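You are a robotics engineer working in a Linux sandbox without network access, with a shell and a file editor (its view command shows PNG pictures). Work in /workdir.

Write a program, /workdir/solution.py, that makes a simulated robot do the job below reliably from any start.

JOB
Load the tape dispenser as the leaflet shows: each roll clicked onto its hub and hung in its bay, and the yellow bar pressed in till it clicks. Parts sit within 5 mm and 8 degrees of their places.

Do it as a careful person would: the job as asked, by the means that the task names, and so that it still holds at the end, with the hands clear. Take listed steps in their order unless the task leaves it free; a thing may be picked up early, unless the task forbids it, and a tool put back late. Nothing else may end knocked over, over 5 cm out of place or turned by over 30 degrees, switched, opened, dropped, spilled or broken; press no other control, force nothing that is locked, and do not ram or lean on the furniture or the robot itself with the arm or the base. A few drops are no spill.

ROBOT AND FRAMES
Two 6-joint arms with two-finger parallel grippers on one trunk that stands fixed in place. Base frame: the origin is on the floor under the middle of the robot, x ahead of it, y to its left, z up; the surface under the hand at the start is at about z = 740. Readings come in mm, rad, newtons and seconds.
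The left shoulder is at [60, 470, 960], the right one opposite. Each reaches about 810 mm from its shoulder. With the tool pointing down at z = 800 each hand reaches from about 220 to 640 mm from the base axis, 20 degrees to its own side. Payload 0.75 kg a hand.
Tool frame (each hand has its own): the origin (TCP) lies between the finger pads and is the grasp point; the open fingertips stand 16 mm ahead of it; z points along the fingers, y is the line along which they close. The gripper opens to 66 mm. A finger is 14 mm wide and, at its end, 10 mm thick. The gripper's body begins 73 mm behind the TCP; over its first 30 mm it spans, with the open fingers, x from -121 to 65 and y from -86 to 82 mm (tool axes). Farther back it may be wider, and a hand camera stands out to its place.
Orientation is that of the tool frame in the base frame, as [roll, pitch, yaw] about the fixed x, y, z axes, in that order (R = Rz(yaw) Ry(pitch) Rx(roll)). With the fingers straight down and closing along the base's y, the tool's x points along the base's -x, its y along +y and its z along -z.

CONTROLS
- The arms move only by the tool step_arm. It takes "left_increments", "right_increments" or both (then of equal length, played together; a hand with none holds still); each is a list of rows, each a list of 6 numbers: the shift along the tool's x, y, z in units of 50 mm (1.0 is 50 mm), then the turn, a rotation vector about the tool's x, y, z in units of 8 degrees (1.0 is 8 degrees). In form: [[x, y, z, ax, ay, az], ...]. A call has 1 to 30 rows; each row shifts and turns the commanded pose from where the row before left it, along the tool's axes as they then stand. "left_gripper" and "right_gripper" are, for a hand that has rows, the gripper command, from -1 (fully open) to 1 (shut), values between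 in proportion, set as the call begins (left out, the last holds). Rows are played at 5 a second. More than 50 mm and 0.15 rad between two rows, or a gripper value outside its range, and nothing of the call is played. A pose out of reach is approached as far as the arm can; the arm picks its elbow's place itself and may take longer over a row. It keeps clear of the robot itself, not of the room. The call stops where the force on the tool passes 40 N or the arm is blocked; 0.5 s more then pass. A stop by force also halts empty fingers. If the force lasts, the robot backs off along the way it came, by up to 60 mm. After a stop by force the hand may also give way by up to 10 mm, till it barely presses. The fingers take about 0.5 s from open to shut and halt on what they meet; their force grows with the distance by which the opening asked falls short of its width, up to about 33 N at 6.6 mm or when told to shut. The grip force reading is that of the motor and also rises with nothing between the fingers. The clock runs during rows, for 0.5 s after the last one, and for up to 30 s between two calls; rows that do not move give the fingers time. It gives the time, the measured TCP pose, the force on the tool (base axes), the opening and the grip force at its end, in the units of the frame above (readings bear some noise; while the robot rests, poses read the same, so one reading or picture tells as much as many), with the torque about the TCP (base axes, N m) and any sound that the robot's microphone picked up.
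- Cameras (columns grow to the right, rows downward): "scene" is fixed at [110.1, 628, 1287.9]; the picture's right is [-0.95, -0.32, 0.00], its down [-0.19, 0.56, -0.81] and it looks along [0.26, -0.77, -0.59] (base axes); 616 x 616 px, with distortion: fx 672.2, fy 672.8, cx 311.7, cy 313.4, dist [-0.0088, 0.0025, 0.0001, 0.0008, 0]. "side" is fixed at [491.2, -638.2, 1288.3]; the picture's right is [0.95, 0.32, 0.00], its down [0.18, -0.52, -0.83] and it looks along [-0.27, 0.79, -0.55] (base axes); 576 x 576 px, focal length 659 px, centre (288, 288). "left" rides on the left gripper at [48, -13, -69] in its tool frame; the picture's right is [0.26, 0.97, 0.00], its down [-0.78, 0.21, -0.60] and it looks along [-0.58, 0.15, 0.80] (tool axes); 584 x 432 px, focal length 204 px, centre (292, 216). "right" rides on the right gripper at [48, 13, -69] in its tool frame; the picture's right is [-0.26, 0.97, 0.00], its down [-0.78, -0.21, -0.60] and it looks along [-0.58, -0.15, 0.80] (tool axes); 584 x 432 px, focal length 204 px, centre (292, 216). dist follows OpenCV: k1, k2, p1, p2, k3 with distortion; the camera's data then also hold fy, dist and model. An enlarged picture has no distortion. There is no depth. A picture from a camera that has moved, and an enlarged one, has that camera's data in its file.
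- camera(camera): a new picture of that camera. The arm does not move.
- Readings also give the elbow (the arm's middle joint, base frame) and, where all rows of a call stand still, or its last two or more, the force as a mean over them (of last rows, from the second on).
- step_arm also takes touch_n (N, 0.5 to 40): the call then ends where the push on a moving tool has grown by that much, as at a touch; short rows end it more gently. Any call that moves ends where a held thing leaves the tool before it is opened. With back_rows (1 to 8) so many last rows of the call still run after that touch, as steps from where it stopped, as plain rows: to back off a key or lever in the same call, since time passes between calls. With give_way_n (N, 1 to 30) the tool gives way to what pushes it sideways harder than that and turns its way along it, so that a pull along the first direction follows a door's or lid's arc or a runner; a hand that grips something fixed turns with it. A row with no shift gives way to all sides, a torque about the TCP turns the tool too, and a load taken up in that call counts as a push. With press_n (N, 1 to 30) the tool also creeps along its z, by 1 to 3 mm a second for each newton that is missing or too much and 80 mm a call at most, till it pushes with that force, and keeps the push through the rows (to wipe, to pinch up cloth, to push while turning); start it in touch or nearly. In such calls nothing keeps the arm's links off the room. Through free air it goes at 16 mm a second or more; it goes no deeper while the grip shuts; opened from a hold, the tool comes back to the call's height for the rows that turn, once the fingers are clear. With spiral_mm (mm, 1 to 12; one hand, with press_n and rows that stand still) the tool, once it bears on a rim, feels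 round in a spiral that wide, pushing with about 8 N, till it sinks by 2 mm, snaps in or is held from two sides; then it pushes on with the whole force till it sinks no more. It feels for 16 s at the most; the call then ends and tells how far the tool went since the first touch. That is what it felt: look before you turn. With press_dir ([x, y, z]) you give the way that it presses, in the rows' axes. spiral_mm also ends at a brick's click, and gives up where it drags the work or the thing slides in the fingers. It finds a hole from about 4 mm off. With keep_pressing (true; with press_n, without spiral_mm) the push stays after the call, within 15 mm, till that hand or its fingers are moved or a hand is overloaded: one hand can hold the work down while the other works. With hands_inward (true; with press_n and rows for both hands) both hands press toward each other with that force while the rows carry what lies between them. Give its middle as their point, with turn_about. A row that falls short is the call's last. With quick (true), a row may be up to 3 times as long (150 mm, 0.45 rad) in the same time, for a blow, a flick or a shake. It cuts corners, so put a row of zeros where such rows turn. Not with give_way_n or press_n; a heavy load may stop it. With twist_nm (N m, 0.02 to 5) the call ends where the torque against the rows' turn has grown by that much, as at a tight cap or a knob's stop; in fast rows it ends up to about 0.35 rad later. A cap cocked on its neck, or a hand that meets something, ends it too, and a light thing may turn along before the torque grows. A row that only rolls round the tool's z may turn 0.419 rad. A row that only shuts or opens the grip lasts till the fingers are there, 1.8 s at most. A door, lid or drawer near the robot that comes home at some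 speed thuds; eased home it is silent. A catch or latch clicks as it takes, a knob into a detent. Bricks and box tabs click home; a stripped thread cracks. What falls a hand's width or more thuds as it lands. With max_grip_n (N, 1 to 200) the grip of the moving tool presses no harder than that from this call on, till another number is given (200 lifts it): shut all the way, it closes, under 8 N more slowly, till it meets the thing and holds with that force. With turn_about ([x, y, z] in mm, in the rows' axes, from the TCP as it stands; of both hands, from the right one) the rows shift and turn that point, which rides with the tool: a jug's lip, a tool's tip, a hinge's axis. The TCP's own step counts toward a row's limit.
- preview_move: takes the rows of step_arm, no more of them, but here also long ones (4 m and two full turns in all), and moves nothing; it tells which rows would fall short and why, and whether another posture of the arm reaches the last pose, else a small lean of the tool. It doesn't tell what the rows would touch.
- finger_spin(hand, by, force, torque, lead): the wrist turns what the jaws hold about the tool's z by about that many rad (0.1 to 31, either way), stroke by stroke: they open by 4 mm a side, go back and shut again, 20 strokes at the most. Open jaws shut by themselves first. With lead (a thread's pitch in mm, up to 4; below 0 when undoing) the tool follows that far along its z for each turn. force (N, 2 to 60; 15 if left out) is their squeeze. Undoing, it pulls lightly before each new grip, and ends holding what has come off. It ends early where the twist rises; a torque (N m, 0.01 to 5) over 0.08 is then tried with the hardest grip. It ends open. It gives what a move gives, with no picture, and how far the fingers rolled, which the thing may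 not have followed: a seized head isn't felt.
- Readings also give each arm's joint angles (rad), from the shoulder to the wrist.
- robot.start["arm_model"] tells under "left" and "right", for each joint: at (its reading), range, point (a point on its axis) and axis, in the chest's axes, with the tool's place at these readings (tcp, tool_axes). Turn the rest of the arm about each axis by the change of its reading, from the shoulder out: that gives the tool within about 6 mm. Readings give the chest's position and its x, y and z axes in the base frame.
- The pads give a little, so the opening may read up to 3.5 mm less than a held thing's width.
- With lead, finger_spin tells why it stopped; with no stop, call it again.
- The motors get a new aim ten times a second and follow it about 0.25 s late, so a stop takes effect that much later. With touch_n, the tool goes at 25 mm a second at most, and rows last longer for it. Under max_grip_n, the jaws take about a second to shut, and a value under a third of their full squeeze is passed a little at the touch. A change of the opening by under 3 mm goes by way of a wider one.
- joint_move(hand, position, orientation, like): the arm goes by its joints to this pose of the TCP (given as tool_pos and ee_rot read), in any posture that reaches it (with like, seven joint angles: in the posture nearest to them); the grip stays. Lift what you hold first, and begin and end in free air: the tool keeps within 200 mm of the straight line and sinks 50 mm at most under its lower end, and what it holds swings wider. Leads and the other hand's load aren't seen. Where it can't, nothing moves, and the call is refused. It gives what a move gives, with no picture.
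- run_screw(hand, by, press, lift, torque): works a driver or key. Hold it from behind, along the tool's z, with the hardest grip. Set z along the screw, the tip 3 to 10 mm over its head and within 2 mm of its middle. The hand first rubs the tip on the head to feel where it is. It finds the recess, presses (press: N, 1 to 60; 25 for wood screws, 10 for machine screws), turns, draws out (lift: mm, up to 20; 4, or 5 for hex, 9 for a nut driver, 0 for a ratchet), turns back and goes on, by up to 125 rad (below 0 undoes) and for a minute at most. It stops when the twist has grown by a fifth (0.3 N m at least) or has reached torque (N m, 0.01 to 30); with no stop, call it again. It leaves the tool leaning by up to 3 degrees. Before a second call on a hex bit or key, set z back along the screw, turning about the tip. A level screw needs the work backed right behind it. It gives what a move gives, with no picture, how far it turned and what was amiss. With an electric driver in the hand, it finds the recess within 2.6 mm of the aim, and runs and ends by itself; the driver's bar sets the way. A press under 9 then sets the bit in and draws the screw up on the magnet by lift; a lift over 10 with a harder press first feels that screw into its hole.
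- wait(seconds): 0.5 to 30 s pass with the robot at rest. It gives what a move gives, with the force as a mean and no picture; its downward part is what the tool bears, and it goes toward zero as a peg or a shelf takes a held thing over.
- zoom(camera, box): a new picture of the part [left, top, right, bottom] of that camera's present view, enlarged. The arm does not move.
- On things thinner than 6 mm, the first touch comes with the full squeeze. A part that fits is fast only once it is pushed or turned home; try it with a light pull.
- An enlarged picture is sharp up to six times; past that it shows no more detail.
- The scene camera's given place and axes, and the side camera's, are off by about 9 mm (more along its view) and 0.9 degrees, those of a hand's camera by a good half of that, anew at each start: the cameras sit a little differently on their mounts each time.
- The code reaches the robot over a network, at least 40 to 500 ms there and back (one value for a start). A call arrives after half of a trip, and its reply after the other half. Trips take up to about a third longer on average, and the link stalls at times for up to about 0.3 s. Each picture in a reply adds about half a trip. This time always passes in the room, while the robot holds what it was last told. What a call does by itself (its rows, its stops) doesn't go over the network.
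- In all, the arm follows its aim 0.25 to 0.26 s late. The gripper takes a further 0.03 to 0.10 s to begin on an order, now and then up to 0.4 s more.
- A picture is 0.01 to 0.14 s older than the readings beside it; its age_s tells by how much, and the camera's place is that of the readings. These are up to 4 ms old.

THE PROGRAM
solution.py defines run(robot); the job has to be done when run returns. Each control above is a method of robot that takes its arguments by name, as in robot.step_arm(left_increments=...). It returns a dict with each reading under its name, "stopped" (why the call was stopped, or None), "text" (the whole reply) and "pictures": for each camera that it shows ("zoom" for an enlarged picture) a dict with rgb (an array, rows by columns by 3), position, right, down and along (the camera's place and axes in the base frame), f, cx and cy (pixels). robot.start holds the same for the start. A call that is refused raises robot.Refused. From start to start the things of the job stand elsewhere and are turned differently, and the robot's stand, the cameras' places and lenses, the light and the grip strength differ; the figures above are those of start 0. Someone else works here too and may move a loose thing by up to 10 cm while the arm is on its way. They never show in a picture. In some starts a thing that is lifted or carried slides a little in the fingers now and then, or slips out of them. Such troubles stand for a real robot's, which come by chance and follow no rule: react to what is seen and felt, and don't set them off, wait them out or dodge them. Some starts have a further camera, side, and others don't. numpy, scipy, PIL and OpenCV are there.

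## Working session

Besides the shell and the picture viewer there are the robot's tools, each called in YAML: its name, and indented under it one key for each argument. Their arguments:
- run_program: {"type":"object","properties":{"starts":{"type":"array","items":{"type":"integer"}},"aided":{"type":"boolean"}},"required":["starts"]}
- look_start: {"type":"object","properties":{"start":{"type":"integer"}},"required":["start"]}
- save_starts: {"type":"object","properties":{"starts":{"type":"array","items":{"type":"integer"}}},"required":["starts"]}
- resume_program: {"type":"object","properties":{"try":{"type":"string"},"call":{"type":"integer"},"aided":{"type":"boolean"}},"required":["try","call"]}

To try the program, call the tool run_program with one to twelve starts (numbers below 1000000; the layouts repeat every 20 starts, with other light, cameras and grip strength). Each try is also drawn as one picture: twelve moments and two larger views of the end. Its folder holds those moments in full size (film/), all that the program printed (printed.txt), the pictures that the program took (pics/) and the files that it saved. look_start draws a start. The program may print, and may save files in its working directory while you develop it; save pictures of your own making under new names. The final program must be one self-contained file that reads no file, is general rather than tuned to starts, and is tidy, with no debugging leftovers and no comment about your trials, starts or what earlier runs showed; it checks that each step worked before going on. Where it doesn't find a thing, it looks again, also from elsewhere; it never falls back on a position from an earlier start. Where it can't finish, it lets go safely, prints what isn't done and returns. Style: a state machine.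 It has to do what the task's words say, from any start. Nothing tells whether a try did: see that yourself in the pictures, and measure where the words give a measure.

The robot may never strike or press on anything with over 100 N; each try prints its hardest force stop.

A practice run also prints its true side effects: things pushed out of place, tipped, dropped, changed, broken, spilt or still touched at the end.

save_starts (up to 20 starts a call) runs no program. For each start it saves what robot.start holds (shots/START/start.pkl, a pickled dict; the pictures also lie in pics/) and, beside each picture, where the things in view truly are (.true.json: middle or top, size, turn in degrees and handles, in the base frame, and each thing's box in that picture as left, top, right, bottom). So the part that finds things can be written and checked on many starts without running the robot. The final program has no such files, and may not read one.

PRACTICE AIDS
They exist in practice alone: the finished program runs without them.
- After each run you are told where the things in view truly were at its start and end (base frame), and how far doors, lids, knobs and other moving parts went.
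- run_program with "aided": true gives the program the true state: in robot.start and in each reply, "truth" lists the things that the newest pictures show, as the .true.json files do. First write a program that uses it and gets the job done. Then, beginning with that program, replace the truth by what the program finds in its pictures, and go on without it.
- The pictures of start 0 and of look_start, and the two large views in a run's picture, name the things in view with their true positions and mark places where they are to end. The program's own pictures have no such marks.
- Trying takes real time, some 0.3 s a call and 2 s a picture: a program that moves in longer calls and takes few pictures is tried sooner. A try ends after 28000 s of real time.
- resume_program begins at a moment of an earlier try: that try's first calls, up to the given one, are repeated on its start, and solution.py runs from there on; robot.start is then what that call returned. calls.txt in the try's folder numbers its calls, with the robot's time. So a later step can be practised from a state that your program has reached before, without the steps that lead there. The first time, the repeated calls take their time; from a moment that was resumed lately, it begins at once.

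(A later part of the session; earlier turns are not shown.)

```bash
cd /workdir; cat src/80_job.py src/90_run.py
```

```text
# ---------------------------------------------------------------- the job

LOOKOUTS = ((10, -50), (30, 50), (90, -90), (90, 90), (-50, -150), (-50, 150), (60, -190), (60, 190), (-80, -20), (-80, 20))
MOST_STEPS, MOST_SETBACKS, MOST_FUMBLES = 160, 24, 3


class Job:
    """The state machine. Each state is a method that returns the name of the next state."""

    def __init__(self, robot):
        self.robot = robot
        self.arms = [Arm(side, robot.start) for side in ('left', 'right')]
        self.dispenser = Thing('dispenser', dispenser_shape(), [move()], degrees(0, 45, 90, 135), degrees(*range(0, 360, 12)))
        self.bar = Bar(self.dispenser)
        self.bays = [Bay('white', 'narrow', 49, 24, (WHITE, BLUE), self.dispenser, -36.5, 1),
                     Bay('kraft', 'wide', 51, 36, (KRAFT, RED), self.dispenser, 30.5, -1)]
        self.things = [self.dispenser, self.bar] + [thing for bay in self.bays for thing in (bay.roll, bay.hub, bay.reel)]
        fingers = Thing('fingers', None, [], FLIPS)
        self.world = World(self.arms, self.things + [fingers])
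        self.room = Room(self.world, self.arms, self.things)
        self.eyes = Eyes(robot, self.world, self.room, fingers)
        self.motion = Motion(robot, self.world, self.room, self.arms)
        self.parked = {arm: arm.solve(move(340, 400 * arm.outward, 1080) @ DOWN)[0] for arm in self.arms}
        self.planner = Planner(self.world, self.room, self.arms, self.parked)
        self.state, self.steps, self.setbacks, self.fumbles = 'begin', 0, 0, 0
        self.unseen, self.doubtful, self.looks, self.inspected = self.parts(), [], 0, False
        self.bay, self.part, self.attempt = None, None, None
        self.bar_clicked, self.bar_presses = False, 0

    def run(self):
        while self.state:
            self.steps += 1
            if self.steps > MOST_STEPS or self.setbacks > MOST_SETBACKS:
                self.state = 'give_up'
            try:
                self.state = getattr(self, self.state)()
            except self.troubles() as trouble:
                print('Setback: %s.' % trouble)
                self.state, self.setbacks = 'recover', self.setbacks + 1

    def troubles(self):
        return Setback, self.robot.Refused, np.linalg.LinAlgError

    # ------------------------------------------------------------ how things stand

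    def parts(self):
        return [self.dispenser] + [thing for bay in self.bays for thing in bay.parts] + [self.bar]

    def offset(self, thing, base, seat):
        """Where a thing's middle lies from its seat on another thing, in the seat's axes, and its tilt there."""
        if thing.pose is None or thing.holder or base.pose is None:
            return np.full(3, math.inf), math.inf
        pose = inv(self.world.pose(base) @ seat) @ self.world.pose(thing)
        return carry(pose, thing.shape.middle) - thing.shape.middle, angle_between(pose[:3, 2], UP)

    def bar_height(self):
        """How far the bar, standing in its sockets, has yet to go down; infinite if it is elsewhere."""
        shift, tilt = self.offset(self.bar, self.dispenser, BAR_SEATS[0])
        return shift[2] if norm(shift[:2]) < 3.5 and tilt < 0.12 and -5 < shift[2] < PEG_LENGTH - 1 else math.inf

    def bar_is_home(self):
        return self.bar_height() < (3.0 if self.bar_clicked or self.bar_presses > 2 else -5.0)

    def roll_height(self, bay):
        """How far the roll, sitting on its hub, has yet to go down; infinite if it is elsewhere."""
        shift, tilt = self.offset(bay.roll, bay.hub, move(z=FLANGE_HIGH))
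        return shift[2] if norm(shift[:2]) < 7 and tilt < 0.25 and -4 < shift[2] < bay.roll.width + 3 else math.inf

    def is_hung(self, bay):
        shift, tilt = self.offset(bay.reel, self.dispenser, bay.reel.seat())
        return norm(shift) < 4.5 and tilt < 0.12

    def fitted(self):
        """The parts that sit on the dispenser."""
        return [bay.reel for bay in self.bays if self.is_hung(bay)] + ([self.bar] if self.bar_height() < math.inf else [])

    def can_place(self, arm):
        if arm.way is not self.part.ways[0]:
            return False
        worth = self.planner.best_place(arm, self.part)[0]
        if worth > 0.25:
            return True
        other = max(self.planner.best_holds(self.planner.other(arm), self.part))[0]
        return worth > min(0.4 * other, other)

    # ------------------------------------------------------------ small steps

    def park(self, arm):
        if not self.planner.is_parked(arm):
            self.motion.travel(arm, self.parked[arm])

    def see(self, arm, *things):
        for thing in self.eyes.look(arm, things):
            raise Setback('the %s is not where it was' % thing.name)

    def glance(self, arm, gap, thing, pose):
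        """Where the hand or its load hides a thing from a pose, look at the thing from beside that pose."""
        def merit(place):
            reach = self.planner.rate(arm, gap, place, UP, 0)[0]
            return min(self.eyes.showing(arm, thing, place), 0.55, 2 * reach) - norm(place[:3, 3] - pose[:3, 3]) / 600
        if self.eyes.showing(arm, thing, pose) < 1.5 * ENOUGH_SHOWING:
            places = [move(r * math.cos(a), r * math.sin(a), 25) @ pose for r in (45, 80) for a in degrees(*range(0, 360, 30))]
            self.motion.travel(arm, self.planner.entry(arm, gap, max(places, key=merit), UP, 0))
            self.see(arm, thing)

    def approach(self, arm, gap, goal, things, stops, back=UP, depth=STAND_OFF):
        """Come at goal() from its back, looking at the things from the stand-off and from each stop."""
        self.attempt = goal()
        self.glance(arm, gap, things[0], shifted(goal(), back, depth))
        self.motion.travel(arm, self.planner.entry(arm, gap, goal(), back, depth))
        arm.way_out = back, self.world.tool(arm)[:3, 3] @ back
        self.see(arm, *things)
        for distance in stops:
            self.motion.glide(arm, shifted(goal(), back, distance))
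            self.see(arm, *things)

    def leave(self, arm):
        """Back out to the stand-off, veering toward the shoulder where the arm would be at full stretch."""
        if arm.way_out:
            (back, level), tool = arm.way_out, self.world.tool(arm)
            goal = shifted(tool, back, level - tool[:3, 3] @ back)
            inward = (arm.shoulder - goal[:3, 3]) / norm(arm.shoulder - goal[:3, 3])
            excess = arm.overreach(goal @ inv(tool) @ arm.pose(arm.q)) + 15
            self.motion.glide(arm, shifted(goal, inward, max(excess, 0)), 20.0, 8.0)
            arm.way_out = None

    def lift(self, arm):
        """Lift the load; where something overhangs it, first draw it out sideways."""
        points = carry(self.world.pose(arm.load), arm.load.shape.hull)

        def merit(shift):
            return min(3, *(self.room.leeway(arm.load, points + shift + UP * h) for h in range(2, 60, 6))) - norm(shift) / 10
        shift = max([np.zeros(3)] + [np.array(point) for r in (6, 12, 20) for point in circle(r, 2, 12)], key=merit)
        if shift.any() and points[:, 2].min() < TABLE + 8:
            self.motion.glide(arm, move(*shift) @ self.world.tool(arm), 10.0)
        arm.way_out = UP, self.world.tool(arm)[2, 3] + STAND_OFF
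        self.leave(arm)

    def grasp(self, arm, gap, way, flip, how):
        part, grip = self.part, way.grip(flip, *how)

        def goal():
            return self.world.pose(part) @ grip
        self.motion.grip(arm, way.width + SPARE)
        self.approach(arm, gap, goal, [part], (26,), (self.world.pose(part) @ way.at(how[1]))[:3, 2])
        self.motion.settle(arm, goal(), 1.7)
        self.motion.grip(arm, 0)
        if not way.width - 5 < arm.opening < way.width + 4:
            raise Setback('the %s is not between the fingers' % part.name)
        self.world.put(part, self.world.tool(arm) @ inv(way.grip(flip, *how[:3])), GRASPED, arm)
        arm.load, arm.way, arm.hold, self.fumbles = part, way, arm.opening, 0

    def bring(self, stops):
        """Carry the held part to its base. Returns the arm and the function that gives the tool's goal."""
        part, arm = self.part, self.part.holder
        self.park(self.planner.other(arm))
        there = self.planner.best_place(arm, part)[1]
        gap = self.planner.checker(arm, arm.way.width + 13, touching=[part.base])

        def goal():
            return self.world.pose(part.base) @ part.goal(inv(self.world.in_hand(part)), there)
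        self.approach(arm, gap, goal, [part.base, part], stops, UP, part.stand_off)
        return arm, goal

    def release(self, arm):
        thing, arm.load = arm.load, None
        if thing.holder is arm:
            self.world.put(thing, self.world.pose(thing), GRASPED)
        self.motion.grip(arm, min(arm.opening + 13, WIDE_OPEN))

    def push(self, thing, opening, goal, force):
        """Press a thing down onto its base with the fingertips, at the best goal(flip, lean, around). True at a click."""
        planner = self.planner
        gaps = {arm: planner.checker(arm, opening, touching=[thing, thing.base]) for arm in self.arms}

        def merit(choice, lean, around):
            arm, flip = choice
            return planner.rate(arm, gaps[arm], goal(flip, lean, around))[0] - 0.3 * abs(lean) - 0.1 * planner.is_parked(arm)
        _, (arm, flip), how = optimise(merit, list(itertools.product(self.arms, FLIPS)), [(-0.8, 0.8), AROUND], 14)
        self.park(planner.other(arm))
        self.motion.grip(arm, opening)
        clicks = self.motion.clicks
        self.approach(arm, gaps[arm], lambda: goal(flip, *how), [thing], (20,))
        self.motion.settle(arm, shifted(goal(flip, *how), UP, 4), 2.0)
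        self.motion.step(arm, shifted(goal(flip, *how), UP, -1), 3.0, free=False)
        clicked = self.motion.clicks > clicks or self.motion.press(arm, force, 15)
        self.leave(arm)
        self.world.loosen(thing, GRASPED)
        self.see(arm, thing.base, thing)
        return clicked

    def lay_down(self, arm):
        """Set the load on a free patch of the table, the right way up if the grip allows it, and let go."""
        if arm.load is None:
            return
        part, room, planner = arm.load, self.room, self.planner
        gap, hold = planner.checker(arm, arm.opening + 13, touching=[part]), inv(self.world.in_hand(part))
        rests = [part.shape.laid(turn(0, angle)) for angle in degrees(0, 180, 90, 270)]

        def lying(k, x, y, yaw, spin):
            return move(x, y, TABLE + 1) @ turn(2, yaw) @ rests[k] @ turn(2, spin * part.round)

        def merit(k, *how):
            pose = lying(k, *how)
            worth = min(planner.rate(arm, gap, pose @ hold)[0], room.leeway(part, carry(pose, part.shape.hull)) / 40)
            return worth * (1, 0.8, 0.4, 0.4)[k] / (1 + abs(how[1]) / 600) if worth > 0 else worth
        _, k, how = optimise(merit, range(4), [(room.front + 65, room.back - 65), (room.right + 130, room.left - 55), AROUND, AROUND])
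        goal = lying(k, *how) @ hold
        self.park(planner.other(arm))
        self.motion.travel(arm, planner.entry(arm, gap, goal))
        arm.way_out = UP, self.world.tool(arm)[2, 3]
        for height in np.linspace(STAND_OFF, 0, 8)[1:]:
            if self.motion.step(arm, shifted(goal, UP, height)) > 5 and arm.is_propped():
                break
        self.release(arm)

    # ------------------------------------------------------------ states that look and decide

    def begin(self):
        for arm in self.arms:
            arm.calibrated = self.eyes.calibrate(arm, self.eyes.view(arm, self.robot.start['pictures'][arm.side]))
        return 'survey'

    def survey(self):
        """Look from high above, each time from another place, until every part has been seen."""
        if self.looks == 2 * len(LOOKOUTS):
            return 'give_up'
        middle = World.MIDDLE if self.dispenser.pose is None else self.world.pose(self.dispenser)
        target, self.looks = middle[:3, 3] + (*LOOKOUTS[self.looks % len(LOOKOUTS)], 0), self.looks + 1
        arm = self.arms[(self.looks + self.looks // len(LOOKOUTS)) % 2]
        arm = arm if arm.load is None else self.planner.other(arm)
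        self.park(self.planner.other(arm))
        self.motion.travel(arm, self.planner.viewpoint(arm, target, 420))
        view = self.eyes.snap(arm)
        arm.calibrated = arm.calibrated or self.eyes.calibrate(arm, view)
        for thing in self.parts():
            if thing.holder is None and self.spot(arm, view, thing):
                self.unseen, arm.placed = [other for other in self.unseen if other is not thing], True
            if not self.room.stands and all(bay.hub.pose is not None for bay in self.bays):
                self.room.mark_out([bay.hub for bay in self.bays])
        if self.unseen or not all(each.placed for each in self.arms):
            return 'survey'
        self.looks = 0
        return 'examine' if self.doubtful else 'review'

    def spot(self, arm, view, thing):
        """Look for a thing where it was, and then everywhere. True if it was seen."""
        if thing.pose is not None and self.eyes.showing(arm, thing) > 2 * ENOUGH_SHOWING and not self.eyes.look(arm, [thing]):
            return True
        if thing not in self.unseen:
            return False
        if thing.tumbles and self.looks > 3 and thing not in self.doubtful:
            self.doubtful.append(thing)
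        riders = self.fitted() if thing is self.dispenser else []
        return self.eyes.detect(arm, view, thing, riders, thing in self.doubtful, [] if thing.pose is None else [self.world.pose(thing)])

    def examine(self):
        """A part that may have fallen or been upset gets a look from close by, from the nearer arm first."""
        part = self.doubtful[0]
        middle = carry(self.world.pose(part), part.shape.middle)
        if self.bar_height() == math.inf if part is self.bar else not any(part is bay.reel and self.is_hung(bay) for bay in self.bays):
            for arm in sorted(self.arms, key=lambda each: norm(middle - each.shoulder)):
                self.park(self.planner.other(arm))
                self.motion.travel(arm, self.planner.viewpoint(arm, middle, 270))
                if self.eyes.examine(arm, part):
                    self.eyes.look(arm, [part.base])
                    break
            else:
                part.pose = None
                raise Setback('it is not clear how the %s lies' % part.name)
        self.doubtful.remove(part)
        return 'examine' if self.doubtful else 'review'

    def review(self):
        """Choose the next step from where the parts have been seen, in the leaflet's order."""
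        arm = next((arm for arm in self.arms if arm.load), None)
        if arm:
            if self.fumbles >= MOST_FUMBLES:
                return 'put_down'
            self.see(arm, self.part)
            return self.part.placing if self.can_place(arm) else 'hand_over'
        self.bay = bay = next((bay for bay in self.bays if not self.is_hung(bay)), None)
        if not self.bar_is_home():
            self.part = self.bar
            return 'press_bar' if self.bar_height() < math.inf else 'pick'
        if bay is None:
            return 'finish'
        self.part = bay.parts[-1]
        return 'press_roll' if self.roll_height(bay) < math.inf else 'pick'

    def recover(self):
        """After a setback, keep only what is firmly held, back out, and look at everything anew."""
        self.planner.failures += [] if self.attempt is None else [self.attempt]
        self.attempt = None
        for arm in self.arms:
            if arm.has_lost_load():
                if arm.load.holder is arm:
                    arm.load.pose = arm.load.holder = None
                arm.load = None
        self.unseen = [thing for thing in self.parts() if thing.holder is None]
        self.doubtful = [thing for thing in self.unseen if thing is self.part or thing in self.doubtful]
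        for arm in self.arms:
            if arm.load is None:
                self.motion.grip(arm, arm.asked or min(arm.opening + 13, WIDE_OPEN))
        for arm in self.arms:
            try:
                self.leave(arm)
            finally:
                arm.way_out = None
        self.fumbles += 1
        return 'survey'

    def finish(self):
        if not self.inspected:
            self.unseen, self.part, self.inspected = self.parts(), None, True
            return 'survey'
        for arm in self.arms:
            self.park(arm)
        print('The dispenser is loaded.')

    def give_up(self):
        """Lay down what is held, lift the hands clear and say what is left."""
        for arm in self.arms:
            for action in (self.leave, self.lay_down, self.lay_down, self.leave, self.park):
                try:
                    action(arm)
                except self.troubles() as trouble:
                    print('Setback: %s.' % trouble)
        left = [] if self.bar_is_home() else ['the bar is not pressed in']
        left += ['the %s is not hung' % bay.roll.name for bay in self.bays if not self.is_hung(bay)]
        print('Not done: %s.' % '; '.join(left or ['the last check']))

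    # ------------------------------------------------------------ states that handle any part

    def pick(self):
        arm, way, flip, how = self.planner.best_grip(self.part)
        self.park(self.planner.other(arm))
        self.grasp(arm, self.planner.checker(arm, way.width + SPARE, touching=[self.part]), way, flip, how)
        self.lift(arm)
        return 'review'

    def hand_over(self):
        """The other hand takes the part in the way that lets it be placed."""
        planner, part, way, giver = self.planner, self.part, self.part.ways[0], self.part.holder
        taker, held = planner.other(giver), inv(self.world.in_hand(part))
        holds = sorted(planner.best_holds(taker, part), reverse=True)
        giving = planner.checker(giver, giver.opening, carry(inv(held), part.shape.hull), [part])
        taking = planner.checker(taker, way.width + SPARE, touching=[part])

        def poses(hold, x, y, z, heading, rise, roll, where):
            take = move(x, y, z) @ turn(2, heading * taker.outward) @ turn(1, -rise) @ turn(0, roll) @ turn(1, -math.pi / 2)
            offered = take @ inv(way.grip(*hold[1:], where))
            return offered @ held, take, (offered @ way.at(where))[:3, 2]

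        def merit(hold, *how):
            give, take, back = poses(hold, *how)
            worth, q = planner.rate(giver, giving, give, -give[:3, 2], 50)
            balls = self.room.arm_balls(giver, give, giver.q if q is None else q, giver.opening)
            other = planner.rate(taker, lambda *at: taking(*at, balls), take, back)[0]
            if min(worth, other) <= 0:
                return min(worth, other) + 0.1 * (worth + other) - 0.2
            return min(worth, other) + 0.1 * (worth + other - give[2, 2] + 1) + (1080 - how[2]) / 2000
        worth, hold, how = optimise(merit, [hold for hold in holds if hold[0] > holds[0][0] - 0.2],
                                    [(self.room.front + 80, self.room.back - 80), (-250, 250), (900, 1080), (1.2, 3.0), (0, 1.0),
                                     AROUND, AROUND], 28)
        if worth <= 0:
            return 'put_down'
        give = poses(hold, *how)[0]
        self.park(taker)
        self.motion.travel(giver, planner.entry(giver, giving, give, UP, 0))
        self.see(giver, part)
        balls = self.room.arm_balls(giver, self.world.tool(giver), giver.q, giver.opening)
        self.grasp(taker, lambda *at: taking(*at, balls), way, hold[1], (hold[2], how[-1]))
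        taker.way_out, giver.way_out = None, (-give[:3, 2], 50 - self.world.tool(giver)[:3, 3] @ give[:3, 2])
        self.release(giver)
        self.leave(giver)
        return 'review'

    def put_down(self):
        """Where a hold is of no use, lay the part down and start afresh."""
        self.lay_down(self.part.holder)
        return 'recover'

    # ------------------------------------------------------------ states that fit the bar

    def set_bar(self):
        self.bar_clicked, self.bar_presses = False, 0
        arm, goal = self.bring((38, 20))
        clicks = self.motion.clicks
        self.motion.lower(arm, shifted(goal(), UP, 1), PEG_LENGTH - 1)
        self.bar_clicked = self.motion.clicks > clicks or self.motion.press(arm, 24, 8)
        if not self.bar_clicked:
            self.see(arm, self.dispenser)
        self.release(arm)
        self.leave(arm)
        self.see(arm, self.dispenser, self.bar)
        return 'review'

    def press_bar(self):
        """Press on the bar's middle, and if that gives no click, over each peg."""
        along = (0, -PEG_X, PEG_X)[self.bar_presses % 3]

        def goal(flip, lean, around):
            return self.world.pose(self.bar) @ move(along, 0, BAR_HEIGHT + 2) @ turn(2, around) @ pinch(lean, flip)
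        self.bar_clicked = self.push(self.bar, 2.0, goal, 30)
        self.bar_presses += 1
        return 'review'

    # ------------------------------------------------------------ states that fit a roll

    def set_roll(self):
        """Lower the roll over its hub as far as the fingers allow, and let it slide on."""
        bay, roll = self.bay, self.bay.roll
        arm, goal = self.bring((38,))
        depth = FLANGE_HIGH + roll.width - (inv(self.world.pose(bay.hub)) @ goal() @ self.world.in_hand(roll))[2, 3]
        bay.clicks, bay.presses = self.motion.clicks, 0
        self.motion.lower(arm, goal(), depth)
        self.see(arm, bay.hub)
        self.release(arm)
        self.world.put(roll, self.world.pose(bay.hub) @ move(z=FLANGE_HIGH + 4), (1, 1, 5, 0.03, 0.03, 0.03))
        self.leave(arm)
        self.see(arm, bay.hub, roll)
        return 'review'

    def press_roll(self):
        """Both fingertips press on the roll, as near to the hub's axis as the opening allows."""
        bay = self.bay

        def goal(flip, lean, around):
            return aligned(self.world.pose(bay.roll), 2, UP) @ turn(2, around) @ bay.roll.thumbs(lean, flip)
        if self.motion.clicks == bay.clicks:
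            self.push(bay.roll, WIDE_OPEN, goal, 30)
        bay.presses += 1
        if self.roll_height(bay) < 2.5 and (self.motion.clicks > bay.clicks or bay.presses > 2):
            self.world.put(bay.reel, self.world.pose(bay.hub), RESTING)
            bay.parts, bay.roll.pose, bay.hub.pose = [bay.reel], None, None
        bay.clicks = self.motion.clicks
        return 'review'

    def hang_reel(self):
        reel = self.part
        depth = WALL_TOP - SEAT_Z + reel.radius - 2
        arm, goal = self.bring((depth + 12,))
        self.motion.lower(arm, goal(), depth)
        self.motion.press(arm, 6, 5)
        if self.world.tool(arm)[2, 3] < goal()[2, 3] - 4.5:
            raise Setback('the %s finds no support in its bay' % reel.name)
        self.release(arm)
        self.leave(arm)
        self.see(arm, self.dispenser, reel)
        return 'review'


def run(robot):
    Job(robot).run()
```

```bash
cd /workdir; cat dev/dbg.py; cat tools/build.py tools/s.sh tools/f.sh tools/ed.py; ls dev runs
```

```text
# ======== development hooks ========
import pickle, time, traceback, base64, zlib, io, os
np.set_printoptions(precision=1, suppress=True, linewidth=200)
LOG = []; OUT = open('log.txt', 'w'); D6 = np.array([1, 1, 1, 57.3, 57.3, 57.3])
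def say(*a, loud=False):
    print(PROXY.n, *a, file=OUT, flush=True)
    if loud: print(PROXY.n, *a)
class Proxy:
    def __init__(s): s.n = 0; s.truth = {}; s.pic = None
    def bind(s, robot): s.robot = robot; s.start = robot.start; s.Refused = robot.Refused
    def __getattr__(s, name):
        f = getattr(s.robot, name)
        def call(**kw):
            s.n += 1
            try: r = f(**kw)
            except s.Refused as e: s.n -= 1; say('  ! refused', name, e); raise
            for t in r.get('truth') or []: s.truth[t['name']] = t
            if r.get('pictures'): s.pic = list(r['pictures'].values())[0]
            extra = [l for l in r['text'].split('\n') if not l.startswith(('time', 'left', 'right', 'chest', 'truth', 'stops so far')) and name not in ('camera', 'zoom')]
            if r['stopped'] or extra: say('  !', name, r['stopped'], extra)
            LOG.append(('call', s.n, name, kw, {k: v for k, v in r.items() if k not in ('pictures', 'truth')}))
            return r
        return call
PROXY = Proxy()
def wrap(cls, name):
    def deco(f):
        old = getattr(cls, name)
        setattr(cls, name, lambda self, *a, **k: f(old, self, *a, **k))
    return deco
CUR = {}
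def paint(view, shape, Z, bl, col):
    if CUR.get('view') is not view:
        CUR['view'] = view; CUR['im'] = np.clip(view.rgb[..., ::-1], 0, 255).astype(np.uint8).copy()
    for u in Outline(view, shape, Z, bl, 500).pixels: cv2.circle(CUR['im'], tuple(np.round(u * 16).astype(int)), 8, col, -1, cv2.LINE_AA, 4)
    os.makedirs('ov', exist_ok=True); cv2.imwrite('ov/%03d.jpg' % PROXY.n, CUR['im'], [1, 92])
_best = best_fit
def best_fit(view, shape, expected, cov, bl):
    f = _best(view, shape, expected, cov, bl); CUR['fit'] = (f, expected, cov, bl)
    if not f.sure or CUR.get('detect'): say('    fit e%.2f c%.2f sh%.2f' % (getattr(f, 'edge', 0), getattr(f, 'colour', 0), f.share))
    if CUR.get('detect'): paint(view, shape, f.pose, bl, (0, 255, 0) if f.sure else (255, 0, 255))
    return f
@wrap(Eyes, 'track')
def _(old, s, arm, view, thing):
    CUR['fit'] = None; ok = old(s, arm, view, thing)
    if CUR['fit'] is None: say('  track', arm.side[0], thing.name, 'no fit'); return ok
    f, ex, cov, bl = CUR['fit']
    say('  track', arm.side[0], thing.name, ok, 'e%.2f c%.2f sh%.2f' % (getattr(f, 'edge', 0), getattr(f, 'colour', 0), f.share), to_twist(inv(ex) @ f.pose) * D6, 'sd', np.sqrt(np.diag(f.covariance)) * D6 if hasattr(f, 'covariance') else '')
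    paint(view, thing.shape, f.pose, bl, (0, 255, 255) if ok else (255, 0, 255))
    LOG.append(('fit', PROXY.n, arm.side, thing.name, ex, cov, f.pose, ok, [a.opening for a in s.arms], bool(thing.holder), [Z for _, Z in bl], [t.name for t in s.things if t is not thing and t.pose is not None], view.gains))
    return ok
@wrap(Eyes, 'detect')
def _(old, s, arm, view, thing, *a, **k):
    CUR['detect'] = 1; ok = old(s, arm, view, thing, *a, **k); CUR['detect'] = 0
    say('  detect', arm.side[0], thing.name, ok, where(s.world, thing) if ok else '')
    return ok
def where(w, t): T = w.pose(t); return '%s %s' % (carry(T, t.shape.middle), np.degrees(to_angles(T)))
@wrap(Eyes, 'examine')
def _(old, s, arm, thing):
    CUR['detect'] = 1; ok = old(s, arm, thing); CUR['detect'] = 0
    say('  examine', arm.side[0], thing.name, ok, where(s.world, thing) if ok else ''); return ok
@wrap(Motion, 'step')
def _(old, s, arm, goal, *a, **k):
    p0 = s.world.tool(arm)[:3, 3]
    try: return old(s, arm, goal, *a, **k)
    finally: say('    step', arm.side[0], goal[:3, 3] - p0, 'miss', arm.gap(goal, s.world.tool(arm)) * D6, 'F', arm.force, arm.opening)
@wrap(Motion, 'play')
def _(old, s, arm, *a, **k):
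    try: return old(s, arm, *a, **k)
    finally:
        if CUR.get('press'): say('    press', s.world.tool(arm)[:3, 3], 'F', arm.force)
@wrap(Motion, 'press')
def _(old, s, *a, **k):
    CUR['press'] = 1
    try: return old(s, *a, **k)
    finally: CUR['press'] = 0
@wrap(Motion, 'travel')
def _(old, s, arm, goal, *a, **k):
    n = PROXY.n; r = old(s, arm, goal, *a, **k)
    say('   travel', arm.side[0], PROXY.n - n, 'calls', np.round(goal, 2).tolist(), 'miss', (arm.q - goal) * 1e3, 'tool', s.world.tool(arm)[:3, 3]); return r
@wrap(Motion, 'grip')
def _(old, s, arm, opening, *a, **k):
    r = old(s, arm, opening, *a, **k); say('   grip', arm.side[0], round(opening, 1), '->', arm.opening); return r
class Pk(pickle.Pickler):
    def persistent_id(s, o):
        if o is PROXY: return 'robot'
        if isinstance(o, type) and o.__name__ in ('Job', 'Arm', 'Thing', 'World', 'Eyes', 'Room', 'Motion', 'Planner', 'Bay', 'Shape', 'View', 'Fit', 'Bar', 'Roll', 'Reel', 'Way'): return o.__name__
class Upk(pickle.Unpickler):
    def persistent_load(s, k): return PROXY if k == 'robot' else globals()[k]
def _view_state(v): return {k: x for k, x in v.__dict__.items() if k in ('f', 'centre', 'size', 'gains')}
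View.__getstate__ = _view_state
def checkpoint(job):
    b = io.BytesIO(); Pk(b).dump((PROXY.n, job)); os.makedirs('ck', exist_ok=True)
    open('ck/%03d_%s.pkl' % (PROXY.n, job.state), 'wb').write(zlib.compress(b.getvalue()))
NAMES = {'dispenser': 'tape dispenser', 'white roll': 'double-sided tape roll', 'kraft roll': 'kraft tape roll', 'narrow hub': 'narrow hub', 'wide hub': 'wide hub', 'bar': 'tape rest bar', 'white reel': 'narrow hub', 'kraft reel': 'wide hub'}
def report(job):
    for t in job.things:
        tr = PROXY.truth.get(NAMES[t.name])
        if t.pose is not None:
            T = job.world.pose(t); say('  is', t.name, t.holder and t.holder.side, carry(T, t.shape.middle), np.degrees(to_angles(T)), 'truth', tr and (tr['centre'], tr.get('yaw'), tr.get('tilt')))
def hook_state(name):
    @wrap(Job, name)
    def _(old, s):
        if name == 'review':
            try: return old(s)
            except Setback as e: say('SETBACK', name, e); raise
        checkpoint(s); t = time.process_time(); say('STATE', name, loud=LOUD)
        try: return old(s)
        except Exception as e: say('SETBACK', name, e); raise
        finally: say('  cpu %.0f' % (time.process_time() - t), getattr(s, 'note', '') or ''); s.note = None; report(s)
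RESUME = None; LOUD = False
def patch(job): pass
@wrap(Eyes, 'calibrate')
def _(old, s, arm, view):
    ok = old(s, arm, view); f = CUR['fit'][0]
    say('  fingers', arm.side[0], ok, 'e%.2f c%.2f' % (getattr(f, 'edge', 0), getattr(f, 'colour', 0)), s.world.state[s.world.at[arm]][24:] * D6); return ok
_optimise = optimise
def optimise(*a, **k):
    r = _optimise(*a, **k); c = r[1] if isinstance(r[1], tuple) else (r[1],)
    say('   plan %.2f %s %s' % (r[0], ''.join(x.side[0] if hasattr(x, 'side') else 'w%d ' % x.width if hasattr(x, 'width') else '' if getattr(x, 'ndim', 0) else str(round(x)) for x in c), np.round(r[2], 2).tolist())); return r
def run(robot):
    PROXY.bind(robot)
    for name in STATES:
        if hasattr(Job, name): hook_state(name)
    try:
        if RESUME:
            PROXY.n, job = Upk(io.BytesIO(zlib.decompress(base64.b64decode(RESUME)))).load()
        else: job = Job(PROXY)
        patch(job); job.run()
    except Exception: say(traceback.format_exc(), loud=True)
    finally: pickle.dump(LOG, open('log.pkl', 'wb'))
STATES = 'begin recover give_up survey examine review pick put_down set_bar press_bar set_roll press_roll hand_over hang_reel finish'.split()
import sys,glob,base64
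# usage: build.py final | dev [extra.py] [checkpoint.pkl]
src=''.join(open(f).read() for f in sorted(glob.glob('/workdir/src/*.py')))
if sys.argv[1]=='dev':
    src+=open('/workdir/dev/dbg.py').read()
    for a in sys.argv[2:]:
        src+=open(a).read() if a.endswith('.py') else '\nRESUME = %r\n'%base64.b64encode(open(a,'rb').read())
open('/workdir/solution.py','w').write(src); compile(src,'solution.py','exec')
#!/bin/bash
# compact view of a run's log
for r in "$@"; do echo "== $r"; grep -E 'STATE|SETBACK| !|False|  fit |detect|fingers' runs/$r/log.txt | grep -v "None \['heard: snap'\]" | grep -v "None \['stops so far" | sed -E 's/ sd \[.*//; s/ +/ /g' | awk '/STATE/{printf "%s%s:%s ", (p?"":""), $1,$3; p=1; next} {if(p)print ""; p=0; print}' | cut -c1-200 | head -${N:-60}; echo; done
#!/bin/bash
# f.sh RUN from to [keep 'is' pattern]
grep -v "stops so far" /workdir/runs/$1/log.txt | sed -E 's/ +/ /g; s/ sd \[.*//' | awk -v a=$2 -v b=$3 -v k="${4:-NONE}" '$1>=a && $1<=b && ($2!="is" || $0~k) && $2!="cpu"' | cut -c1-${W:-170} | head -${N:-50}
def sub(p,a,b,n=1):
    p='/workdir/'+p; s=open(p).read(); assert s.count(a)>=1,(p,a); s=s.replace(a,b) if n==0 else s.replace(a,b,n); open(p,'w').write(s)
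def between(p,a,b,new):
    p='/workdir/'+p; s=open(p).read(); i=s.index(a); j=s.index(b,i); open(p,'w').write(s[:i]+new+s[j:])
dev:
an1.py
an2.py
an3.py
an4.py
an5.py
an6.py
an7.py
arm0.py
bal.py
bench.py
ck.py
dbg.py
disp.pkl
ef.py
exp1.py
exp2.py
exp3.py
fake.py
fit_disp0.py
fit_disp1.py
fit_fing.py
fit_fing2.py
fit_parts.py
kin.py
load.py
plan_all.py
refit.py
srch.py
x1.py
x2.py
x20.py
x3.py

runs:
002_start5
003_start0
004_start0
004_start18
005_start0
006_start0
007_start0
008_start0
009_start0
010_start0
011_start0
012_start0
013_start0
014_start0
015_start0
016_start0
017_start1
017_start2
017_start3
017_start6
018_start1
018_start3
018_start4
018_start5
018_start6
018_start7
019_start10
019_start11
019_start12
019_start13
019_start14
019_start15
019_start16
019_start17
019_start18
019_start19
019_start8
019_start9
020_start11
021_start11
022_start15
022_start17
022_start3
```

```bash
cd /workdir; tools/s.sh 022_start17; N=70 tools/f.sh 022_start17 66 100; cat dev/x20.py; ls runs/022_start17 runs/022_start17/ck
```

```text
== 022_start17
0:begin 
0 fingers l True e0.86 c0.72 [ 2.7 1.6 3.8 0.2 0. -0. ]
0 fingers r True e0.83 c0.62 [-2.2 -2. -1.1 0.2 -0.2 -0.1]
0:survey 
6 fit e0.75 c0.84 sh1.00
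6 detect r dispenser True [421.8 111.4 785. ] [ 0. -0. -89.]
7 fit e0.68 c0.94 sh1.00
7 detect r narrow hub True [509.6 252.1 793. ] [-0. 0. -0.]
8 fit e0.67 c0.85 sh1.00
8 detect r white roll True [375.9 267.8 752. ] [0. 0. 0.]
9 fit e0.72 c0.94 sh1.00
9 detect r wide hub True [514.3 -27.6 799. ] [-0. 0. 0.]
10 fit e0.80 c0.45 sh1.00
10 detect r kraft roll True [381.7 -51.3 758. ] [-0. 0. -0.]
11 fit e0.83 c0.39 sh1.00
11 detect r bar True [539. 120.8 753. ] [-0.1 0. 97.7]
11:survey 22:pick 39:set_bar 70:pick 
78 fit e0.16 c-0.03 sh0.73
84 ! step_arm None ['heard: pop']
90:set_roll 110:press_roll 128:pick 144:hand_over 167:hand_over 189:hang_reel 225:pick 243:set_roll 
245 ! joint_move stopped (right hand): the held thing left the tool; the commanded pose is now the measured one ['stopped (right hand): the held thing left the tool; the commanded pose is now the meas
245 SETBACK set_roll the right arm was stopped: stopped (right hand): the held thing left the tool; the commanded pose is now the measured one
245:recover 247:survey 
254 fit e0.82 c0.38 sh1.00
255 fit e0.82 c0.39 sh1.00
256 fit e0.82 c0.39 sh1.00
256 detect r kraft roll True [341.2 -22.8 758. ] [ -0. 0. -60.2]
257:examine 
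261 fit e0.80 c0.40 sh1.00
262:pick 278:set_roll 302:press_roll 319:pick 335:hand_over 354:hang_reel 392:finish 392:survey 401:finish 

66 step l [ 0. 0. 19.1] miss [ 0.5 -0.2 1.2 -0.2 -0.2 0.1] F [ 0.9 -0.9 -3.8] 29.9
67 step l [-0.5 0.2 17.9] miss [ 0.2 0.1 -0.1 -0.1 -0.1 0.1] F [ 0.6 0.1 -4.1] 29.9
68 step l [-0.2 -0.1 19.2] miss [-0.2 0.1 -0.7 0.1 0.1 -0. ] F [-1. -0.4 -3.7] 29.9
69 step l [ 0.2 -0.1 19.8] miss [-0.3 -0.2 -0.4 0. 0.2 -0.3] F [-0.7 -0.4 -3.3] 29.9
70 track l dispenser True e0.81 c0.77 sh0.85 [ 0. -0.2 -0.3 -0. 0. 0.1]
70 track l bar True e0.84 c0.31 sh1.00 [ 0.7 -0.2 0.6 0.3 -1.1 0.2]
70 STATE pick
70 plan 1.00 lw11 0 [0.15, -0.0, 4.0, 0.0, 0.0, 0.0]
71 grip l 29.0 -> 29.9
73 travel l 2 calls [-0.68, 0.29, 1.97, -0.0, 0.89, 0.02] miss [ 2.2 -2.7 -5.7 1.1 3.9 -4.8] tool [355.3 234. 842.2]
74 track l white roll True e0.85 c0.65 sh0.87 [ 2.1 0.9 -0.3 -0.1 0. -0.2]
75 step l [ 0. 0.5 -15.4] miss [ 0.8 -0.3 1.6 -0.3 -0.1 0. ] F [ 0.3 -1.4 2.5] 29.9
76 step l [ -0.8 0.9 -17. ] miss [-0.5 0.2 -0.1 -0. 0.2 0.1] F [-0.7 -0.4 1.6] 29.9
77 step l [ 0.5 0.3 -15.3] miss [-0.4 -0.5 0.4 -0.2 -0.1 0.2] F [ 0.4 -0.9 2.6] 29.9
78 fit e0.16 c-0.03 sh0.73
78 track l white roll True e0.86 c0.68 sh0.66 [ 20.1 -22.5 -0.2 -0. -0.2 0. ]
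79 step l [ 6.7 -7.3 -8.8] miss [ 1.6 -0.2 0.2 0.1 -0.2 -0. ] F [-4.3 3.9 1.4] 29.9
80 step l [ 5.2 -7.1 -9.1] miss [ 0.9 0.3 -0.4 -0.3 0. 0.4] F [-3.4 3.7 2. ] 29.9
81 step l [ 5.8 -7.6 -8.5] miss [ 0.6 2.7 -0.6 0.4 0.2 0.1] F [-5.4 7.2 3.8] 29.5
82 step l [-0.6 -2.7 0.6] miss [ 0.6 2.5 -0.5 0.3 0.3 0.1] F [-0.2 2.1 0. ] 29.5
83 step l [-0.6 -2.5 0.5] miss [ 0.9 2.3 -1. 0.2 0.1 0.1] F [ 4.8 0.2 -0.5] 29.5
84 ! step_arm None ['heard: pop']
84 step l [-0.9 -2.3 1. ] miss [ 0.5 1.3 -0.5 0.1 0.2 0.5] F [-1. 4.3 0.2] 29.5
85 grip l 0 -> 10.0
86 step l [ 0. 0. 17.5] miss [ 0.8 -1.3 -0.1 -0.3 -0. 0.3] F [ 1. -1.4 -3.8] 10.0
87 step l [-0.8 1.3 17.6] miss [ 0. -0.1 0.6 -0.1 -0. -0. ] F [-1.2 0.4 -3.9] 10.0
88 step l [-0. 0.1 16.9] miss [ 0.7 -0.1 0.5 0. -0.1 0. ] F [-0.6 0.9 -3.1] 10.0
89 step l [-0.7 0.1 17. ] miss [-0.4 0.9 -0.6 0.2 0.1 0. ] F [ 0.6 1.3 -5.3] 10.0
90 track l white roll True e0.82 c0.68 sh0.61 [-0.3 -0.4 0.5 -0.2 0.1 -0. ]
90 plan 1.00 [0.18]
90 STATE set_roll
90 plan 1.00 [0.18]
93 travel l 3 calls [-0.53, 0.58, 1.27, 0.0, 1.29, -0.01] miss [ 3.9 2.5 3.5 -0.6 -1.3 1.5] tool [494.1 216.7 891.9]
94 track l narrow hub True e0.72 c0.94 sh0.52 [ 0.1 -1.8 0.4 -0.1 -0.3 0. ]
94 track l white roll True e0.84 c0.67 sh0.61 [-0. -0. -0. -0. 0. 0.]
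95 step l [ -0.3 -1.8 -14.8] miss [-1. -2.4 -0.2 0.1 0. -0.4] F [ 2. -1.1 2.4] 10.0
96 step l [ 0.7 0.6 -14.5] miss [-0.3 -0.1 0.1 -0.1 -0. -0.1] F [0.5 0.1 2.8] 10.0
97 track l narrow hub True e0.79 c0.79 sh0.40 [-0.2 -0.5 0.2 -0.1 0.5 -0. ]
97 track l white roll True e0.83 c0.67 sh0.61 [ 0. 0. -0. 0. 0. 0.]
98 step l [ 0.5 -0.1 -19.4] miss [-0.2 0.1 -0.6 0. -0.2 0. ] F [1. 0.3 1.2] 10.0
99 step l [ 0.2 -0.1 -4.4] miss [ 0.3 -0.5 0.9 -0.1 -0.2 0.1] F [-1.4 1.1 1.1] 10.0
100 step l [-0.3 0.5 -4.3] miss [-0.4 -1.1 -0.5 -0.3 0. 0.2] F [ 0.9 -0.4 2.4] 10.0

def run(robot):
    PROXY.bind(robot)
    base = pickle.loads(zlib.decompress(base64.b64decode(ARM)))
    arm = Arm.__new__(Arm); arm.__dict__.update(base); arm.read(robot.start)
    def go(q):
        try:
            r = robot.joint_move(hand='right', position=arm.pose(q)[:3, 3].tolist(), orientation=to_angles(arm.pose(q)), like=np.insert(q * arm.signs, 2, 0).tolist())
            arm.read(r); print('ok', np.round(q, 2).tolist(), np.round(arm.q, 2).tolist(), arm.pose(arm.q)[:3, 3], r['time']); return True
        except robot.Refused as e:
            print('REFUSED', np.round(q, 2).tolist(), e); return False
    def rows(q):
        n = int(np.abs(q - arm.q).sum() / 0.14) + 1
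        poses = [arm.pose(arm.aim + (q - arm.aim) * k / n) for k in range(n + 1)]
        rs = [(to_twist(inv(a) @ b) / np.repeat([50, math.radians(8)], 3)).tolist() for a, b in zip(poses, poses[1:])]
        for k in range(0, n, 10):
            r = robot.step_arm(right_increments=rs[k:k + 10]); arm.read(r)
            print(n, np.round(arm.aim + (q - arm.aim) * min(k + 10, n) / n, 2).tolist(), np.round(arm.q, 2).tolist(), r['stopped'], r['time'])
        arm.aim = q
    start = arm.q.copy(); arm.aim = np.array([1.19, 0.68, 1.47, 0.02, -0.61, -1.59])
    rows(np.array([1.34, 0.8, 0.86, -0.77, 1.33, 1.42])); rows(start); rows(np.array([0.24, -0.26, 1.76, 0, 1.62, 0.24]))

ARM = b'eJxrYJn6lZkBDGqnaPSwFGempE7pYS3KTM8omdLDnl9aUp5YlDLF6z8Q9LAWZ6bnFU/pEcsrzS2o1ItPzi9K1cstzSnJTCwqSqyc0sMTX5SanJ9XXFJUmlwyZTLQILBKoEF5KRAlk6d4M7ROcWZMmtI+JWiKhjejN1vrlAyOHtaUksqCVJAWpkyLKZ0dEFnmHkabKX5+fmDrwYQ3Q8mUpE5nA0aImxmIpacAtfVwFGfkl+akpBZNyWDP4AI5JIMH5gxmIEewhykNyfIMUWxWS0AM9HMAUwm1ByD8PgewFYyFWMwGeVEB6GieWbvmn4x/Y1+mdlVQcNVx+9rgbXPPn/9mv1QtVFp+kdV+9s0Nfy0u/bCf/UMu2NbwjT3YRPb8gtS8zLz0Ke4OAT1ngOBsD2taflFyKg5PAC2SmDUTBHbaQ5z2AEbvBxvImptfmleCRTeLN0sbWH+Dolm4l1vDhf0+N3Z+bz77Yn/DvMN2c0of7W/YvFft7kd3h2qVMCG21+/sV+epJWyddmo/421JjSc9h/dfeLRnptM6DYdbk92V3BaF7297tu5gvsTj/b1uB1dPXvvS/oOdwULzlEBokOECHyAeZ00pys8vwBOcMPW7PHmYtNun7f+z8uMl36SG/TBxCD8BzgebylKQA0yGuA21vu/fOz2vyL7ypZohx5oe+191WXtKJldA6QwoHWEPNRziVObEzFwi4t1+7uSN2jeP2GsWCDBxr0fEu5HV9Gvsp9DinTsnPz87NSU+rSgfaLZ6D2t5Rn5O6hS/Hq7kxJzMpKLEktSUKZ09bED/JINZLDn5iSlAeRagupQp7jBf97AmFgPNQUo+7OWJlfHAnD3Fr1QPAEZtf9U='
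runs/022_start17:
calls.txt
ck
film.png
log.pkl
log.txt
ov
printed.txt
solution.py

runs/022_start17/ck:
000_begin.pkl
000_survey.pkl
011_survey.pkl
022_pick.pkl
039_set_bar.pkl
070_pick.pkl
090_set_roll.pkl
110_press_roll.pkl
128_pick.pkl
144_hand_over.pkl
167_hand_over.pkl
189_hang_reel.pkl
225_pick.pkl
243_set_roll.pkl
245_recover.pkl
247_survey.pkl
257_examine.pkl
262_pick.pkl
278_set_roll.pkl
302_press_roll.pkl
319_pick.pkl
335_hand_over.pkl
354_hang_reel.pkl
392_finish.pkl
392_survey.pkl
401_finish.pkl
```

```bash
cd /workdir; tools/s.sh 022_start15 022_start3
```

```text
== 022_start15
0:begin 
0 fingers l True e0.85 c0.79 [-2.3 -1.5 -0.2 0.1 0.1 0.1]
0 fingers r True e0.86 c0.70 [ 2.2 4.6 6.7 0.1 -0.2 0.1]
0:survey 
5 detect r dispenser False 
5 detect r narrow hub False 
6 fit e0.83 c0.66 sh1.00
6 detect r white roll True [427.9 334.7 752. ] [-0. -0. -0.]
7 fit e0.72 c0.92 sh1.00
7 detect r wide hub True [564.4 19.2 799. ] [-0. 0. 0.1]
8 fit e0.82 c0.51 sh1.00
8 detect r kraft roll True [439. -14.4 758. ] [ 0. 0. -0.]
8 detect r bar False 
8:survey 
14 fit e0.75 c0.81 sh1.00
14 detect l dispenser True [493.9 171.4 785. ] [ 0. 0. -92.8]
14 detect l narrow hub False 
18 fit e0.84 c0.45 sh1.00
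18 detect l bar True [601.2 158.2 753. ] [-0. -0. 89.2]
18:survey 
25 fit e0.71 c0.87 sh0.92
25 detect r narrow hub True [568.8 299. 793. ] [-0. 0. 0.]
28:pick 45:set_bar 68:pick 84:set_roll 105:press_roll 123:pick 
136 SETBACK pick the white reel slipped from the left hand
136:recover 140:survey 
147 fit e0.74 c0.77 sh0.92
147 fit e0.48 c0.91 sh0.85
148 fit e0.75 c0.76 sh0.92
148 fit e0.48 c0.87 sh0.84
149 fit e0.75 c0.77 sh0.92
149 fit e0.48 c0.88 sh0.84
149 detect r white reel True [564. 298.4 793. ] [-0. -0. -0.9]
152:examine 
158 fit e0.78 c0.61 sh1.00
158 fit e0.47 c0.84 sh1.00
159:pick 175:hand_over 195:hand_over 218:hang_reel 253:pick 
261 fit e0.15 c-0.03 sh0.88
261 fit e0.62 c-0.01 sh0.85
268 SETBACK pick the kraft roll is not between the fingers
268:recover 274:survey 
283 fit e0.07 c0.04 sh1.00
283 fit e0.15 c0.01 sh0.97
283 track r kraft roll False e0.15 c0.01 sh0.97 [ 2.6 -13.7 23.4 19.3 0.4 -0. ]
284 fit e0.82 c0.50 sh1.00
285 fit e0.82 c0.50 sh1.00
286 fit e0.82 c0.50 sh1.00
286 detect r kraft roll True [456.7 41.6 758. ] [ 0. -0. -0.7]
287:examine 
293 fit e0.81 c0.45 sh1.00
294:pick 
305 ! step_arm None ['heard: pop']
309:set_bar 331:pick 348:set_roll 
349 ! refused joint_move it found no way there; nothing moved
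372:press_roll 390:pick 
407 fit e0.61 c0.50 sh0.59
407 fit e0.61 c0.50 sh0.59
407:hand_over 
410 fit e0.59 c0.53 sh0.62
410 fit e0.59 c0.53 sh0.62
426:hang_reel 

== 022_start3
0:begin 
0 fingers l True e0.84 c0.76 [ 3.5 0.9 0. -0. 0.1 0.2]
0 fingers r True e0.87 c0.64 [ 2.4 -2.6 -3.8 -0.2 -0.2 -0.4]
0:survey 
6 fit e0.79 c0.72 sh0.70
6 detect r dispenser True [312.2 70.5 785. ] [ -0. 0. -175.]
7 fit e0.72 c0.93 sh1.00
7 detect r narrow hub True [447.6 208. 793. ] [-0. 0. 0.1]
7 detect r white roll False 
8 fit e0.76 c0.94 sh1.00
8 detect r wide hub True [459.6 -71.4 799. ] [ 0. -0. 0.]
9 fit e0.82 c0.43 sh1.00
9 detect r kraft roll True [345.5 -83.2 758. ] [-0. -0. -0.]
10 fit e0.82 c0.34 sh1.00
10 detect r bar True [442.6 57.1 753. ] [ -0. 0. 108.]
10:survey 
18 fit e0.84 c0.63 sh1.00
18 detect l white roll True [328.3 228.5 752. ] [0. 0. 0.]
21:pick 37:set_bar 60:pick 76:set_roll 97:press_roll 115:pick 131:hand_over 150:hang_reel 
153 ! refused joint_move it found no way there; nothing moved
188:pick 204:set_roll 226:press_roll 242:pick 259:hand_over 285:hang_reel 
298 fit e0.71 c0.23 sh0.18
298 fit e0.77 c0.05 sh0.21
328:finish 328:survey 337:finish 
```

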